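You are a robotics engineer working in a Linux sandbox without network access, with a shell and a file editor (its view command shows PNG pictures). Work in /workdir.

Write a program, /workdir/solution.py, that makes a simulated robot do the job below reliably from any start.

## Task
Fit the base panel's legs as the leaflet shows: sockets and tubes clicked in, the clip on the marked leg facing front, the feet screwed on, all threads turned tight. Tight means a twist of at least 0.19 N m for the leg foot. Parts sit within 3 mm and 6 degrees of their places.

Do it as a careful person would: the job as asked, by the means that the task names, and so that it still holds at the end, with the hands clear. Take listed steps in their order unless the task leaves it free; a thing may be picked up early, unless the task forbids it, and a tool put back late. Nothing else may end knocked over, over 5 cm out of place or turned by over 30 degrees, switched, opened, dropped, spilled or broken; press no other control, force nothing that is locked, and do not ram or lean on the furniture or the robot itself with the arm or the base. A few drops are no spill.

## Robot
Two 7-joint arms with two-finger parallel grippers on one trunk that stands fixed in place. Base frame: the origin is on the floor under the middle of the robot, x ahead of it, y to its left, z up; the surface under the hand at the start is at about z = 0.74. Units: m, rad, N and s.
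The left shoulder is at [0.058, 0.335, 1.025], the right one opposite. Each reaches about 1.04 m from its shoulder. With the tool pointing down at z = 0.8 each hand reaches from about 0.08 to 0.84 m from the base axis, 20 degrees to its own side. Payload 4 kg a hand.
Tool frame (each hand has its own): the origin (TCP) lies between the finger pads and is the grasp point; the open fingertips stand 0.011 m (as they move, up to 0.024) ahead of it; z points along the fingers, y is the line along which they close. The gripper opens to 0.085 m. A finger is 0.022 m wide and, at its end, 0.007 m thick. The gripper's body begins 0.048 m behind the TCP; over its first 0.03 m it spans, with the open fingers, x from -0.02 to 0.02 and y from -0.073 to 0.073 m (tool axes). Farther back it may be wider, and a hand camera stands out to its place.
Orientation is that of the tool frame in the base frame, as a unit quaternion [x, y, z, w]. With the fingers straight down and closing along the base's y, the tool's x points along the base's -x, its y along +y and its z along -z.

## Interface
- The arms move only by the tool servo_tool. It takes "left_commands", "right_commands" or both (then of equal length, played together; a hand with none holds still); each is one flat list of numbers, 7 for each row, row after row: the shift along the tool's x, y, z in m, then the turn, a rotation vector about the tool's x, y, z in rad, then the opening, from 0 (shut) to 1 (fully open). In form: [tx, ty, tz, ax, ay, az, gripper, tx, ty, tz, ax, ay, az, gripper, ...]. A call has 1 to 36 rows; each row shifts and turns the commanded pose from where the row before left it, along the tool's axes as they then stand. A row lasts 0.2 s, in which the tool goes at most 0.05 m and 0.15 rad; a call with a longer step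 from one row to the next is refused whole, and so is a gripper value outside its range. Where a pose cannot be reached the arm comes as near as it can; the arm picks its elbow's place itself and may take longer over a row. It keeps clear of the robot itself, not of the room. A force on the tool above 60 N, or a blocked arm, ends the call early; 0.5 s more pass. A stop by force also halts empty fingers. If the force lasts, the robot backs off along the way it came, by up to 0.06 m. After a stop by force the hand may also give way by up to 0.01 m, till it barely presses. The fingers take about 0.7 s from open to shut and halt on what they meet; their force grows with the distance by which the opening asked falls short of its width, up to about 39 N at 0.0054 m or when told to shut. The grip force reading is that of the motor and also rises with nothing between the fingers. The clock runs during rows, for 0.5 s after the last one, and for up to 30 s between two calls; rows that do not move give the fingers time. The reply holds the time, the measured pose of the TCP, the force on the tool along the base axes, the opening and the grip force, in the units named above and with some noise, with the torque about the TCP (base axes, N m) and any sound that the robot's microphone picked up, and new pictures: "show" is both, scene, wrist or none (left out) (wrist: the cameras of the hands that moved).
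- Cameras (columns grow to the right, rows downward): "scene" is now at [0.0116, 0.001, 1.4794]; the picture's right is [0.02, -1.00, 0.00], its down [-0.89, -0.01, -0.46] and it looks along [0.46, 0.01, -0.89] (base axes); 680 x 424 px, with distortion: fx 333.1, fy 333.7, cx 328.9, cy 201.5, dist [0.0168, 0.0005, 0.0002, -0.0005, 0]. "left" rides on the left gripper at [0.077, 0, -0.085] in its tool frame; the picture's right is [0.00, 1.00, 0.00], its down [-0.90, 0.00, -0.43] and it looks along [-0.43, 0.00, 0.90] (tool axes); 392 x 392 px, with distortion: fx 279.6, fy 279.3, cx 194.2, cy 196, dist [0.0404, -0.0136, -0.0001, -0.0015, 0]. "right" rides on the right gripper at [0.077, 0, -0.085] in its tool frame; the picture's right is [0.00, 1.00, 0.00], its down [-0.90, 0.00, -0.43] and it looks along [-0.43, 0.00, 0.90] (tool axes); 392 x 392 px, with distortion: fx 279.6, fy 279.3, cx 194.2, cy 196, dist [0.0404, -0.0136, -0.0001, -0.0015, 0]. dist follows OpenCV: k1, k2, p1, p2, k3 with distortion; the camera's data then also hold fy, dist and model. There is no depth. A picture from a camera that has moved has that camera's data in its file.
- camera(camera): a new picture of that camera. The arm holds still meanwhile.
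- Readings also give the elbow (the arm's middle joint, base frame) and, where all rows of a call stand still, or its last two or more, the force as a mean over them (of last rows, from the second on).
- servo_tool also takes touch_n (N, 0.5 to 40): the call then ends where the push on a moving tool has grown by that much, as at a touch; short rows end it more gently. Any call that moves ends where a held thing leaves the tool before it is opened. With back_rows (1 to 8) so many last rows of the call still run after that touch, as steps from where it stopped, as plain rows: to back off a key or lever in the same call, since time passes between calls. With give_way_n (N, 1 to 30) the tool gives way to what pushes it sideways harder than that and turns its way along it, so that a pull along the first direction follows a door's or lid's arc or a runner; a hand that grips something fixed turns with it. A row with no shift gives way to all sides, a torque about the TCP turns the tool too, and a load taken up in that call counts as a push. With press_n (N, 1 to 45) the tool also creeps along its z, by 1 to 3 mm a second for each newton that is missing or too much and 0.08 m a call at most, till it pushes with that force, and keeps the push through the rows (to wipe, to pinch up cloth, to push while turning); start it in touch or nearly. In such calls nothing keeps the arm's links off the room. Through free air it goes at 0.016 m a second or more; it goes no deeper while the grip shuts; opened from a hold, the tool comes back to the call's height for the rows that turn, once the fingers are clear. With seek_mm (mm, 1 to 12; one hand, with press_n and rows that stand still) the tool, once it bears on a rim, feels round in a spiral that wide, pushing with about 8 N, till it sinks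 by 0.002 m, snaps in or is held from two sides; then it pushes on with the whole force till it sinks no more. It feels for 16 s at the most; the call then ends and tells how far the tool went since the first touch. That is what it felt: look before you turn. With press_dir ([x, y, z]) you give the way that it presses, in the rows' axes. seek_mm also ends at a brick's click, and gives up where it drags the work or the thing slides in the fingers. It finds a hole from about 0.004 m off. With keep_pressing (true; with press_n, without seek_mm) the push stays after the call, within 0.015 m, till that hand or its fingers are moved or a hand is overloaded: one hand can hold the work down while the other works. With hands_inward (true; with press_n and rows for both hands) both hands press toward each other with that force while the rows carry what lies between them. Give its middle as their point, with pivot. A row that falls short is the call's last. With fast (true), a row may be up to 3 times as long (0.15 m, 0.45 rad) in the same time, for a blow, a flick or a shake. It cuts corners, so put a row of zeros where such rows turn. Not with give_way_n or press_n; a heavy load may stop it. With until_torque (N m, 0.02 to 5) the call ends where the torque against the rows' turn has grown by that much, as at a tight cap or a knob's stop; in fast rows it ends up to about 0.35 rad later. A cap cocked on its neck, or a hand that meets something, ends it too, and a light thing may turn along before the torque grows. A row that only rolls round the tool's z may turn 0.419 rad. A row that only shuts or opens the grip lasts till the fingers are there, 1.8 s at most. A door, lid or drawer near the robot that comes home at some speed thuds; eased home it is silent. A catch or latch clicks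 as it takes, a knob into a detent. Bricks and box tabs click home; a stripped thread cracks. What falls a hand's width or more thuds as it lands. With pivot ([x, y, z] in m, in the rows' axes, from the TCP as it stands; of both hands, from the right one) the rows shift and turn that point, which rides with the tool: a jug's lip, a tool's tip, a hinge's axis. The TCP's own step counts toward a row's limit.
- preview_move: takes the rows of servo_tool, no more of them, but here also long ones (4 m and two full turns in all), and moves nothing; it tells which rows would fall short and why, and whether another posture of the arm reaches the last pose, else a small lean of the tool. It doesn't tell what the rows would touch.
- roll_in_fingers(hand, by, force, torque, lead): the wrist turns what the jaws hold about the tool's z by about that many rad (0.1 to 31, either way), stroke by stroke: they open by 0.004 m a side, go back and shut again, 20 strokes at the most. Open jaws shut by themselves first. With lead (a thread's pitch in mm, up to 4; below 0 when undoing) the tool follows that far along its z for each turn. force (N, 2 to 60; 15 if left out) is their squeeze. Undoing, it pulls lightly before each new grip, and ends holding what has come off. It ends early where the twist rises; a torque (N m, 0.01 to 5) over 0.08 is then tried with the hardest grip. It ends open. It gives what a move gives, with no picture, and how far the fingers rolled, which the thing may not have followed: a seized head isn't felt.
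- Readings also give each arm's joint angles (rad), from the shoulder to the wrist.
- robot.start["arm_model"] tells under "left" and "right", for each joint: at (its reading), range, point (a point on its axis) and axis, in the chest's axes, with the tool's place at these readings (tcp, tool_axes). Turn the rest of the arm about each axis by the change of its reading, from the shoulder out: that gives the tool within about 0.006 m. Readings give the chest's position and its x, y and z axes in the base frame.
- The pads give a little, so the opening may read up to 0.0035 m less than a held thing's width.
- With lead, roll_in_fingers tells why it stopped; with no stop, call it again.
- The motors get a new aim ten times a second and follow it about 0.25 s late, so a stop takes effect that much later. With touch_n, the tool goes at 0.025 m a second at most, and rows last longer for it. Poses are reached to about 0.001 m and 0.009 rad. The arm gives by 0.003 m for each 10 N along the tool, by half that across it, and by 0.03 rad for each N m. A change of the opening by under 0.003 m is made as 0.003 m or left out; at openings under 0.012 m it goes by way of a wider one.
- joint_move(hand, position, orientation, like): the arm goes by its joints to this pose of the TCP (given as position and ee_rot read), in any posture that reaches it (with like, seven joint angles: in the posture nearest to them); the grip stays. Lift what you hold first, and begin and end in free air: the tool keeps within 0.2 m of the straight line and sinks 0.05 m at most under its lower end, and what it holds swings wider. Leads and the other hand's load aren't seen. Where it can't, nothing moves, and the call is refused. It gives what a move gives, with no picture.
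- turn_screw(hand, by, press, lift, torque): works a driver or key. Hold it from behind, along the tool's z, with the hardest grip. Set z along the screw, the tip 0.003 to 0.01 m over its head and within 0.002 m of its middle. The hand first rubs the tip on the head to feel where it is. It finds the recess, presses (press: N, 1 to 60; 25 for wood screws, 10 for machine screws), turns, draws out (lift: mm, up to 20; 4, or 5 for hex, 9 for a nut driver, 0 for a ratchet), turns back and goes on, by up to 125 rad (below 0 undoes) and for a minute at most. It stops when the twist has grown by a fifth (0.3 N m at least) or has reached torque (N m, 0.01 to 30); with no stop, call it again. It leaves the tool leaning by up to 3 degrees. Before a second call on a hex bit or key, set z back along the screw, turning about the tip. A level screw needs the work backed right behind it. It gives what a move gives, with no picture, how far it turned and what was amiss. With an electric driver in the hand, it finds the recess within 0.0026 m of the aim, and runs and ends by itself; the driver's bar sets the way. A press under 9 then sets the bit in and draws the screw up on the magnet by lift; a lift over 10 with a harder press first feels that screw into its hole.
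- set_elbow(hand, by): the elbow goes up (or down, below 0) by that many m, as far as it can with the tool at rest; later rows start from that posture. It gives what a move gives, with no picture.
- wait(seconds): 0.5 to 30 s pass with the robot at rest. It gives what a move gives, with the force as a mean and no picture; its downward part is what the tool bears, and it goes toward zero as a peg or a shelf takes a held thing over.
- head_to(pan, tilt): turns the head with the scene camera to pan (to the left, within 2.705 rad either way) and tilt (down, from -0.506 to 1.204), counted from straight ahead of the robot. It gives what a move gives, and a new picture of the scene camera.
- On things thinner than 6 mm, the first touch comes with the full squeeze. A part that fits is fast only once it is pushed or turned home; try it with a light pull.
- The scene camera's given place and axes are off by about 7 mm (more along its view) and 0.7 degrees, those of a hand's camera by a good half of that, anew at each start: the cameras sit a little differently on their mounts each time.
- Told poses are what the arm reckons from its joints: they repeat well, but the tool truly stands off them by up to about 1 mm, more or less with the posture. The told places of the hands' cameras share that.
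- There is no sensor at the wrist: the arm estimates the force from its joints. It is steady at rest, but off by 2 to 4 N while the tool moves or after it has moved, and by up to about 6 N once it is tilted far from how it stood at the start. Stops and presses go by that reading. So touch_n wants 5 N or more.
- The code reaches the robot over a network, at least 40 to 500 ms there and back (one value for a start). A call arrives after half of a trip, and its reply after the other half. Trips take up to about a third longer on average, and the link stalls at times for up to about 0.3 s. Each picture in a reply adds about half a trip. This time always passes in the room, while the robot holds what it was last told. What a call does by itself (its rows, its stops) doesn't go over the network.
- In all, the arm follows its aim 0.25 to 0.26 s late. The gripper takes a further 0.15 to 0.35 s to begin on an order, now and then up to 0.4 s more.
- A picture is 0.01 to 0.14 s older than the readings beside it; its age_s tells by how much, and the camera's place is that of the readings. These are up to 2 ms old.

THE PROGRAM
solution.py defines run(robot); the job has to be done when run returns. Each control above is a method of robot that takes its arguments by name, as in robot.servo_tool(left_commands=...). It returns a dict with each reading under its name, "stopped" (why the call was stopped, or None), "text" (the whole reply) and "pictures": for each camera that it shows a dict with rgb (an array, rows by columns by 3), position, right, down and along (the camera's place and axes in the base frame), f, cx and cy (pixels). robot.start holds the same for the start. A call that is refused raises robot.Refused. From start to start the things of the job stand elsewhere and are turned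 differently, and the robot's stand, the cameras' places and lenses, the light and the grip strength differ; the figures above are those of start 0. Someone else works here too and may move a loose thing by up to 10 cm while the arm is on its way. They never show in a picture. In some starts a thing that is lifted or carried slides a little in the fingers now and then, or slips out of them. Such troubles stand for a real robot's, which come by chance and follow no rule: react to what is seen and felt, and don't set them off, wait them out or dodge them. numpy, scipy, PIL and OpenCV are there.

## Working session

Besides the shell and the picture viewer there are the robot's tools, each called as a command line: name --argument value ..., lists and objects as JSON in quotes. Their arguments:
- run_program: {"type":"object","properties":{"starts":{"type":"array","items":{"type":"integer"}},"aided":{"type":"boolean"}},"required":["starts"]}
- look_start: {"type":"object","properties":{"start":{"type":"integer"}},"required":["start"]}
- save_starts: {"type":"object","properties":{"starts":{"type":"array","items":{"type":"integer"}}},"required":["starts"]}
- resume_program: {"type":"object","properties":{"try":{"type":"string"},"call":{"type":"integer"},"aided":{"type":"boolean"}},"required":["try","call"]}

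Start 0 reads:
time: 0.0
left_position: [0.5369, 0.2473, 0.9835]
left_ee_rot: [0.0, 1.0, -0.001, 0.001]
left_ft_force: [0.0, 0.0, 0.0]
left_moment: [0.0, 0.0, 0.0]
left_grip_width: 0.0851
left_grip_force: 0.1
left_joint angles: [-0.389, 0.663, -0.998, 1.433, 0.56, 1.346, 2.506]
left_elbow: [0.293, 0.4341, 1.3602]
right_position: [0.5138, -0.1741, 1.0196]
right_ee_rot: [0.002, 1.0, 0.0, -0.001]
right_ft_force: [0.0, 0.0, 0.0]
right_moment: [0.0, 0.0, 0.0]
right_grip_width: 0.0851
right_grip_force: 0.0
right_joint angles: [-0.084, 0.52, -0.682, 1.372, 0.325, 1.365, 2.538]
right_elbow: [0.2641, -0.354, 1.3921]
chest position: [0.0001, 0.0001, 1.0248]
chest axes: [[1.0, 0.0, 0.0], [0.0, 1.0, 0.0], [0.0, 0.0, 1.0]]
head pan, tilt: [0.016, 1.091]
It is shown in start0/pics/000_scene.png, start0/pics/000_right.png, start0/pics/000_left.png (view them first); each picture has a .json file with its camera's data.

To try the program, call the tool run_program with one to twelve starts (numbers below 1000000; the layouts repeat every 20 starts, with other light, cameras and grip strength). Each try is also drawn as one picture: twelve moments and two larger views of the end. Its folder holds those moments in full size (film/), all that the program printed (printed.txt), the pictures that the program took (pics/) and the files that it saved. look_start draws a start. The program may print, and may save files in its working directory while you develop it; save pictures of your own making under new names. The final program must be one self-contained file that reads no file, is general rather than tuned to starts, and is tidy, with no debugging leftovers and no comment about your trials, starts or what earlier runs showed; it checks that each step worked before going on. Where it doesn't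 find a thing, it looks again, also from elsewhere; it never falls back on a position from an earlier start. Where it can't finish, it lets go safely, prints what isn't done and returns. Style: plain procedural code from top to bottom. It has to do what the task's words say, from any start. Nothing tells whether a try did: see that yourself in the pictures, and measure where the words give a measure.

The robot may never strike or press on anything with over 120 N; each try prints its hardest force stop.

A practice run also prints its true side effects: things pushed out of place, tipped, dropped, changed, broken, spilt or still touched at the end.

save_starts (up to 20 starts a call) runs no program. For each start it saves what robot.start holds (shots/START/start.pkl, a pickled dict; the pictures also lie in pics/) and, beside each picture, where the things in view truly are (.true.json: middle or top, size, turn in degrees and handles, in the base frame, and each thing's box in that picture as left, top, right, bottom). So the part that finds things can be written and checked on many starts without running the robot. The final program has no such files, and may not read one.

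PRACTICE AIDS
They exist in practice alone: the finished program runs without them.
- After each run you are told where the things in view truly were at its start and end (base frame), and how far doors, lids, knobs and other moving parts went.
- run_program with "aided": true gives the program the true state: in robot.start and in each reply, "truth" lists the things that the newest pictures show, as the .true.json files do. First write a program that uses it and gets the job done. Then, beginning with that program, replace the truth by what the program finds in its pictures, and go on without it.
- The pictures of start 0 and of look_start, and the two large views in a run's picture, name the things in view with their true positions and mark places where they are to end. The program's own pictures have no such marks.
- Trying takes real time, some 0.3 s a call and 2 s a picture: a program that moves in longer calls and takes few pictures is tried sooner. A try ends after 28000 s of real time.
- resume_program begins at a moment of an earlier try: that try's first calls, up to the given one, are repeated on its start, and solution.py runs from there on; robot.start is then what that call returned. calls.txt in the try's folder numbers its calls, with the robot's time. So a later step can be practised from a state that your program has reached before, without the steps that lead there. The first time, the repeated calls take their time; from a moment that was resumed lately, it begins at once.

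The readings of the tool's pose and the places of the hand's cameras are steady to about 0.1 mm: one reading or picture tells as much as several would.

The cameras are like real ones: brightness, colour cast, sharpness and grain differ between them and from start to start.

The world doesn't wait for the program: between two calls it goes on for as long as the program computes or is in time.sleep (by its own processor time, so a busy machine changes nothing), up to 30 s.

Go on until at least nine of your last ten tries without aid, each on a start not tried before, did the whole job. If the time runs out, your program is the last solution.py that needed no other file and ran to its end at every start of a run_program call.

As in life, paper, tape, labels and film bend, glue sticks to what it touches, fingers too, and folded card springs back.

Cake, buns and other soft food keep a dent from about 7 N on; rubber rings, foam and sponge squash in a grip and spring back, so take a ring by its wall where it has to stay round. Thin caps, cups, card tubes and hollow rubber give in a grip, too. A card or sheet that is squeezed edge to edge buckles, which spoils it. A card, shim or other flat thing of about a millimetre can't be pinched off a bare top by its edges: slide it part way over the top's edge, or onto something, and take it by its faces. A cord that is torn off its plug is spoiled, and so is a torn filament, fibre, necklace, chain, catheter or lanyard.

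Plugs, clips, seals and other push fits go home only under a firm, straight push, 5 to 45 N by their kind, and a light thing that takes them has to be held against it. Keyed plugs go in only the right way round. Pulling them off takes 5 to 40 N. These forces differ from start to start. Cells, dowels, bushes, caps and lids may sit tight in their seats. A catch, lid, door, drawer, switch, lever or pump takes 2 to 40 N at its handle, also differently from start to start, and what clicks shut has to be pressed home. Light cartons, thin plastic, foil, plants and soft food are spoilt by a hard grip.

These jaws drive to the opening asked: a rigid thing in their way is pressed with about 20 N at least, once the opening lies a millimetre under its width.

```bash
cd /workdir; ls -laR . | head -50; for f in start0/pics/*.json; do echo $f; cat $f; echo; done; nproc; free -g; python3 -c "import cv2, scipy, numpy; print(cv2.__version__, scipy.__version__, numpy.__version__)"
```

```text
.:
total 16
drwxr-xr-x  4 agent agent 4096 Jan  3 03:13 .
drwxr-xr-x 22 root  root  4096 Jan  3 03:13 ..
drwxr-xr-x  2 agent agent 4096 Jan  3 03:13 pics
drwxr-xr-x  3 agent agent 4096 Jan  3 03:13 start0

./pics:
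total 8
drwxr-xr-x 2 agent agent 4096 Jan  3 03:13 .
drwxr-xr-x 4 agent agent 4096 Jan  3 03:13 ..

./start0:
total 12
drwxr-xr-x 3 agent agent 4096 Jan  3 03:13 .
drwxr-xr-x 4 agent agent 4096 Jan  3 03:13 ..
drwxr-xr-x 2 agent agent 4096 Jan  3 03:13 pics

./start0/pics:
total 844
drwxr-xr-x 2 agent agent   4096 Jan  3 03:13 .
drwxr-xr-x 3 agent agent   4096 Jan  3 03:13 ..
-rw-r--r-- 1 agent agent    276 Jan  1  1970 000_left.json
-rw-r--r-- 1 agent agent 204459 Jan  1  1970 000_left.png
-rw-r--r-- 1 agent agent    277 Jan  1  1970 000_right.json
-rw-r--r-- 1 agent agent 237375 Jan  1  1970 000_right.png
-rw-r--r-- 1 agent agent    274 Jan  1  1970 000_scene.json
-rw-r--r-- 1 agent agent 400072 Jan  1  1970 000_scene.png
start0/pics/000_left.json
{"position": [0.4595, 0.2473, 1.0682], "right": [-0.0004, 1.0, -0.002], "down": [0.9027, 0.0013, 0.4303], "along": [0.4303, -0.0016, -0.9027], "f": 279.6, "cx": 194.2, "cy": 196.0, "fy": 279.3, "dist": [0.0404, -0.0136, -0.0001, -0.0015, 0], "model": "radial", "age_s": 0.048}
start0/pics/000_right.json
{"position": [0.4375, -0.1736, 1.1047], "right": [0.0027, 1.0, -0.0009], "down": [0.9042, -0.002, 0.4271], "along": [0.4271, -0.0019, -0.9042], "f": 279.6, "cx": 194.2, "cy": 196.0, "fy": 279.3, "dist": [0.0404, -0.0136, -0.0001, -0.0015, 0], "model": "radial", "age_s": 0.025}
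start0/pics/000_scene.json
{"position": [0.0116, 0.001, 1.4794], "right": [0.0152, -0.9999, 0.0], "down": [-0.8865, -0.0135, -0.4625], "along": [0.4624, 0.007, -0.8866], "f": 333.1, "cx": 328.9, "cy": 201.5, "fy": 333.7, "dist": [0.0168, 0.0005, 0.0002, -0.0005, 0], "model": "radial", "age_s": 0.023}
2
               total        used        free      shared  buff/cache   available
Mem:               3           0           3           0           0           3
Swap:              0           0           0
4.12.0 1.16.1 2.3.5
```

View /workdir/start0/pics/000_scene.png

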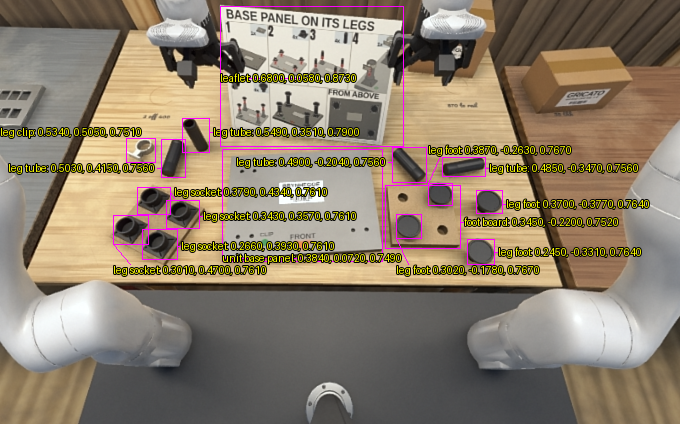

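View /workdir/start0/pics/000_right.png

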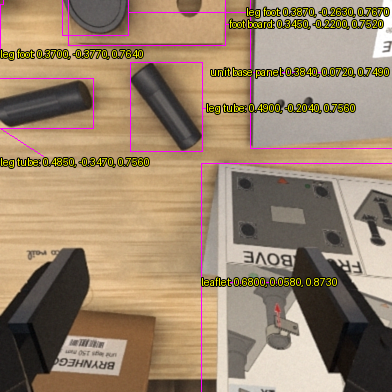

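View /workdir/start0/pics/000_left.png

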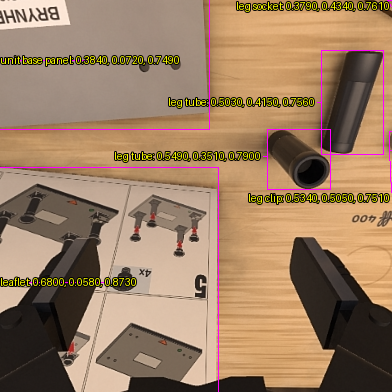

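save_starts --starts '[0,1,2,3,4,5,6,7,8,9,10,11,12,13,14,15,16,17,18,19]'

```text
shots/0: start.pkl, pics/000_scene.true.json, pics/000_right.true.json, pics/000_left.true.json
shots/1: start.pkl, pics/000_scene.true.json, pics/000_right.true.json, pics/000_left.true.json
shots/2: start.pkl, pics/000_scene.true.json, pics/000_right.true.json, pics/000_left.true.json
shots/3: start.pkl, pics/000_scene.true.json, pics/000_right.true.json, pics/000_left.true.json
shots/4: start.pkl, pics/000_scene.true.json, pics/000_right.true.json, pics/000_left.true.json
shots/5: start.pkl, pics/000_scene.true.json, pics/000_right.true.json, pics/000_left.true.json
shots/6: start.pkl, pics/000_scene.true.json, pics/000_right.true.json, pics/000_left.true.json
shots/7: start.pkl, pics/000_scene.true.json, pics/000_right.true.json, pics/000_left.true.json
shots/8: start.pkl, pics/000_scene.true.json, pics/000_right.true.json, pics/000_left.true.json
shots/9: start.pkl, pics/000_scene.true.json, pics/000_right.true.json, pics/000_left.true.json
shots/10: start.pkl, pics/000_scene.true.json, pics/000_right.true.json, pics/000_left.true.json
shots/11: start.pkl, pics/000_scene.true.json, pics/000_right.true.json, pics/000_left.true.json
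shots/12: start.pkl, pics/000_scene.true.json, pics/000_right.true.json, pics/000_left.true.json
shots/13: start.pkl, pics/000_scene.true.json, pics/000_right.true.json, pics/000_left.true.json
shots/14: start.pkl, pics/000_scene.true.json, pics/000_right.true.json, pics/000_left.true.json
shots/15: start.pkl, pics/000_scene.true.json, pics/000_right.true.json, pics/000_left.true.json
shots/16: start.pkl, pics/000_scene.true.json, pics/000_right.true.json, pics/000_left.true.json
shots/17: start.pkl, pics/000_scene.true.json, pics/000_right.true.json, pics/000_left.true.json
shots/18: start.pkl, pics/000_scene.true.json, pics/000_right.true.json, pics/000_left.true.json
shots/19: start.pkl, pics/000_scene.true.json, pics/000_right.true.json, pics/000_left.true.json
```

```bash
cd /workdir; ls -R shots | head -40; cat shots/0/pics/*scene*.true.json
```

```text
shots:
0
1
10
11
12
13
14
15
16
17
18
19
2
3
4
5
6
7
8
9

shots/0:
pics
start.pkl

shots/0/pics:
000_left.json
000_left.png
000_left.true.json
000_right.json
000_right.png
000_right.true.json
000_scene.json
000_scene.png
000_scene.true.json

shots/1:
pics
start.pkl
{"time_s": 0.0, "things": [{"name": "unit base panel", "centre": [0.384, 0.072, 0.749], "size": [0.364, 0.28, 0.018], "yaw": -86.0, "tilt": 0, "foot_top_z": [0.74, 0.758], "box": [222, 149, 382, 261]}, {"name": "leg clip", "centre": [0.534, 0.505, 0.751], "size": [0.044, 0.061, 0.022], "yaw": -115.0, "tilt": 0, "foot_top_z": [0.74, 0.762], "box": [126, 138, 155, 162]}, {"name": "leg socket", "centre": [0.301, 0.47, 0.761], "size": [0.056, 0.056, 0.038], "yaw": -115.0, "tilt": 0, "foot_top_z": [0.742, 0.78], "box": [113, 215, 148, 244]}, {"name": "leg tube", "centre": [0.549, 0.351, 0.79], "size": [0.033, 0.033, 0.1], "yaw": -97.0, "tilt": 0, "foot_top_z":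 [0.74, 0.84], "box": [182, 118, 209, 152]}, {"name": "leg foot", "centre": [0.302, -0.178, 0.767], "size": [0.058, 0.058, 0.048], "yaw": -90.0, "tilt": 0, "foot_top_z": [0.743, 0.791], "box": [396, 214, 421, 238]}, {"name": "leg socket", "centre": [0.266, 0.393, 0.761], "size": [0.056, 0.056, 0.038], "yaw": -115.0, "tilt": 0, "foot_top_z": [0.742, 0.78], "box": [142, 229, 177, 259]}, {"name": "leg tube", "centre": [0.49, -0.204, 0.756], "size": [0.033, 0.033, 0.1], "yaw": -145.0, "tilt": 90, "foot_top_z": [0.74, 0.773], "box": [392, 147, 426, 182]}, {"name": "leg foot", "centre": [0.37, -0.377, 0.764], "size": [0.058, 0.058, 0.048], "yaw": -56.0, "tilt": 0, "foot_top_z": [0.74, 0.788], "box": [476, 190, 502, 213]}, {"name": "leg socket", "centre": [0.379, 0.434, 0.761], "size": [0.056, 0.056, 0.038], "yaw": -115.0, "tilt": 0, "foot_top_z": [0.742, 0.78], "box": [137, 187, 170, 214]}, {"name": "leg tube", "centre": [0.503, 0.415, 0.756], "size": [0.033, 0.033, 0.1], "yaw": 176.0, "tilt": 90, "foot_top_z": [0.74, 0.773], "box": [161, 139, 185, 177]}, {"name": "leg foot", "centre": [0.245, -0.331, 0.764], "size": [0.058, 0.058, 0.048], "yaw": -104.0, "tilt": 0, "foot_top_z": [0.74, 0.788], "box": [467, 239, 494, 264]}, {"name": "leg socket", "centre": [0.343, 0.357, 0.761], "size": [0.056, 0.056, 0.038], "yaw": -115.0, "tilt": 0, "foot_top_z": [0.742, 0.78], "box": [166, 200, 199, 228]}, {"name": "leg tube", "centre": [0.485, -0.347, 0.756], "size": [0.033, 0.033, 0.1], "yaw": 102.0, "tilt": 90, "foot_top_z": [0.74, 0.773], "box": [442, 157, 485, 176]}, {"name": "leg foot", "centre": [0.387, -0.263, 0.767], "size": [0.058, 0.058, 0.048], "yaw": -90.0, "tilt": 0, "foot_top_z": [0.743, 0.791], "box": [428, 183, 452, 205]}, {"name": "leaflet", "centre": [0.68, 0.058, 0.873],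 "size": [0.42, 0.193, 0.265], "yaw": -96.0, "tilt": 0, "foot_top_z": [0.74, 1.005], "box": [220, 6, 403, 146]}, {"name": "foot board", "centre": [0.345, -0.22, 0.752], "size": [0.156, 0.156, 0.025], "yaw": -90.0, "tilt": 0, "foot_top_z": [0.74, 0.765], "box": [385, 185, 460, 248]}]}
```

```bash
cd /workdir; mkdir -p v; cat > mont.py <<'E'
import pickle, cv2, numpy as np
ims=[]
for s in range(20):
    d=pickle.load(open(f'shots/{s}/start.pkl','rb'))
    im=d['pictures']['scene']['rgb'][:, :, ::-1].copy()
    im=im[0:310,60:620].copy()
    cv2.putText(im,str(s),(5,25),0,0.9,(0,0,255),2)
    ims.append(im)
for k in range(0,20,6):
    g=ims[k:k+6]
    while len(g)<6:g.append(np.zeros_like(ims[0]))
    m=np.vstack([np.hstack(g[i:i+2]) for i in (0,2,4)])
    m=cv2.resize(m,None,fx=1.4,fy=1.4,interpolation=cv2.INTER_CUBIC)
    cv2.imwrite(f'v/m{k}.png',m)
d=pickle.load(open(f'shots/0/start.pkl','rb'))
for k,v in d.items():
    if k!='pictures': print(k, v)
print({k:(v if k!='rgb' else v.shape) for k,v in d['pictures']['scene'].items()})
E
python3 mont.py
```

```text
stopped None
text time: 0.0
left_position: [0.5369, 0.2473, 0.9835]
left_ee_rot: [0.0, 1.0, -0.001, 0.001]
left_ft_force: [0.0, 0.0, 0.0]
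left_moment: [0.0, 0.0, 0.0]
left_grip_width: 0.0851
left_grip_force: 0.1
left_joint angles: [-0.389, 0.663, -0.998, 1.433, 0.56, 1.346, 2.506]
left_elbow: [0.293, 0.4341, 1.3602]
right_position: [0.5138, -0.1741, 1.0196]
right_ee_rot: [0.002, 1.0, 0.0, -0.001]
right_ft_force: [0.0, 0.0, 0.0]
right_moment: [0.0, 0.0, 0.0]
right_grip_width: 0.0851
right_grip_force: 0.0
right_joint angles: [-0.084, 0.52, -0.682, 1.372, 0.325, 1.365, 2.538]
right_elbow: [0.2641, -0.354, 1.3921]
chest position: [0.0001, 0.0001, 1.0248]
chest axes: [[1.0, 0.0, 0.0], [0.0, 1.0, 0.0], [0.0, 0.0, 1.0]]
head pan, tilt: [0.016, 1.091]
time 0.0
left_position [0.5369, 0.2473, 0.9835]
left_ee_rot [0.0, 1.0, -0.001, 0.001]
left_ft_force [0.0, 0.0, 0.0]
left_moment [0.0, 0.0, 0.0]
left_grip_width 0.0851
left_grip_force 0.1
left_joint angles [-0.389, 0.663, -0.998, 1.433, 0.56, 1.346, 2.506]
left_elbow [0.293, 0.4341, 1.3602]
right_position [0.5138, -0.1741, 1.0196]
right_ee_rot [0.002, 1.0, 0.0, -0.001]
right_ft_force [0.0, 0.0, 0.0]
right_moment [0.0, 0.0, 0.0]
right_grip_width 0.0851
right_grip_force 0.0
right_joint angles [-0.084, 0.52, -0.682, 1.372, 0.325, 1.365, 2.538]
right_elbow [0.2641, -0.354, 1.3921]
chest position [0.0001, 0.0001, 1.0248]
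chest axes [[1.0, 0.0, 0.0], [0.0, 1.0, 0.0], [0.0, 0.0, 1.0]]
head pan, tilt [0.016, 1.091]
arm_model {'left': {'at': [-0.38903, 0.66357, -0.99903, 1.43309, 0.5599, 1.34547, 2.50612], 'range': [[-3.05433, 3.05433], [-2.19911, 2.19911], [-3.05433, 3.05433], [0.03491, 2.53073], [-3.05433, 3.05433], [-2.04204, 2.04204], [-3.05433, 3.05433]], 'point': [[0.06, 0.33, -0.1284], [0.058, 0.335, 0.0], [0.1754, 0.39, 0.1657], [0.2927, 0.4344, 0.3348], [0.4538, 0.309, 0.2918], [0.5368, 0.2476, 0.2683], [0.5369, 0.2473, 0.1008]], 'axis': [[0.0, 0.0, -1.0], [-0.3794, 0.9252, 0.0], [0.5699, 0.2337, 0.7878], [0.4076, 0.752, -0.518], [0.785, -0.5784, -0.222], [0.5932, 0.8051, -0.0002], [0.001, -0.001, -1.0]], 'slides': [False, False, False, False, False, False, False], 'tcp': [0.537, 0.2472, -0.0412], 'tool_axes': [[-1.0, -0.0005, -0.001], [-0.0005, 1.0, -0.001], [0.001, -0.001, -1.0]]}, 'right': {'at': [-0.08325, 0.51976, -0.68295, 1.37235, 0.32428, 1.3645, 2.53771], 'range': [[-3.05433, 3.05433], [-2.19911, 2.19911], [-3.05433, 3.05433], [0.03491, 2.53073], [-3.05433, 3.05433], [-2.04204, 2.04204], [-3.05433, 3.05433]], 'point': [[0.06, -0.33, -0.1284], [0.0596, -0.3354, 0.0], [0.1631, -0.3504, 0.1826], [0.2642, -0.3539, 0.3672], [0.4293, -0.2333, 0.3262], [0.5147, -0.1745, 0.3043], [0.5142, -0.1743, 0.1368]], 'axis': [[0.0, 0.0, 1.0], [0.0832, 0.9965, 0.0], [-0.4949, 0.0413, -0.868], [-0.4813, 0.8186, 0.3134], [-0.8068, -0.5535, 0.2065], [-0.5654, 0.8248, 0.0017], [0.0023, -0.0005, 1.0]], 'slides': [False, False, False, False, False, False, False], 'tcp': [0.5138, -0.1742, -0.0052], 'tool_axes': [[-1.0, 0.0029, 0.0023], [0.0029, 1.0, 0.0005], [-0.0023, 0.0005, -1.0]]}}
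{'position': array([1.1600e-02, 1.0000e-03, 1.4794e+00]), 'right': array([ 0.0152, -0.9999,  0.    ]), 'down': array([-0.8865, -0.0135, -0.4625]), 'along': array([ 0.4624,  0.007 , -0.8866]), 'f': 333.1, 'cx': 328.9, 'cy': 201.5, 'fy': 333.7, 'dist': array([ 0.0168,  0.0005,  0.0002, -0.0005,  0.    ]), 'model': 'radial', 'age_s': 0.023, 'rgb': (424, 680, 3)}
```

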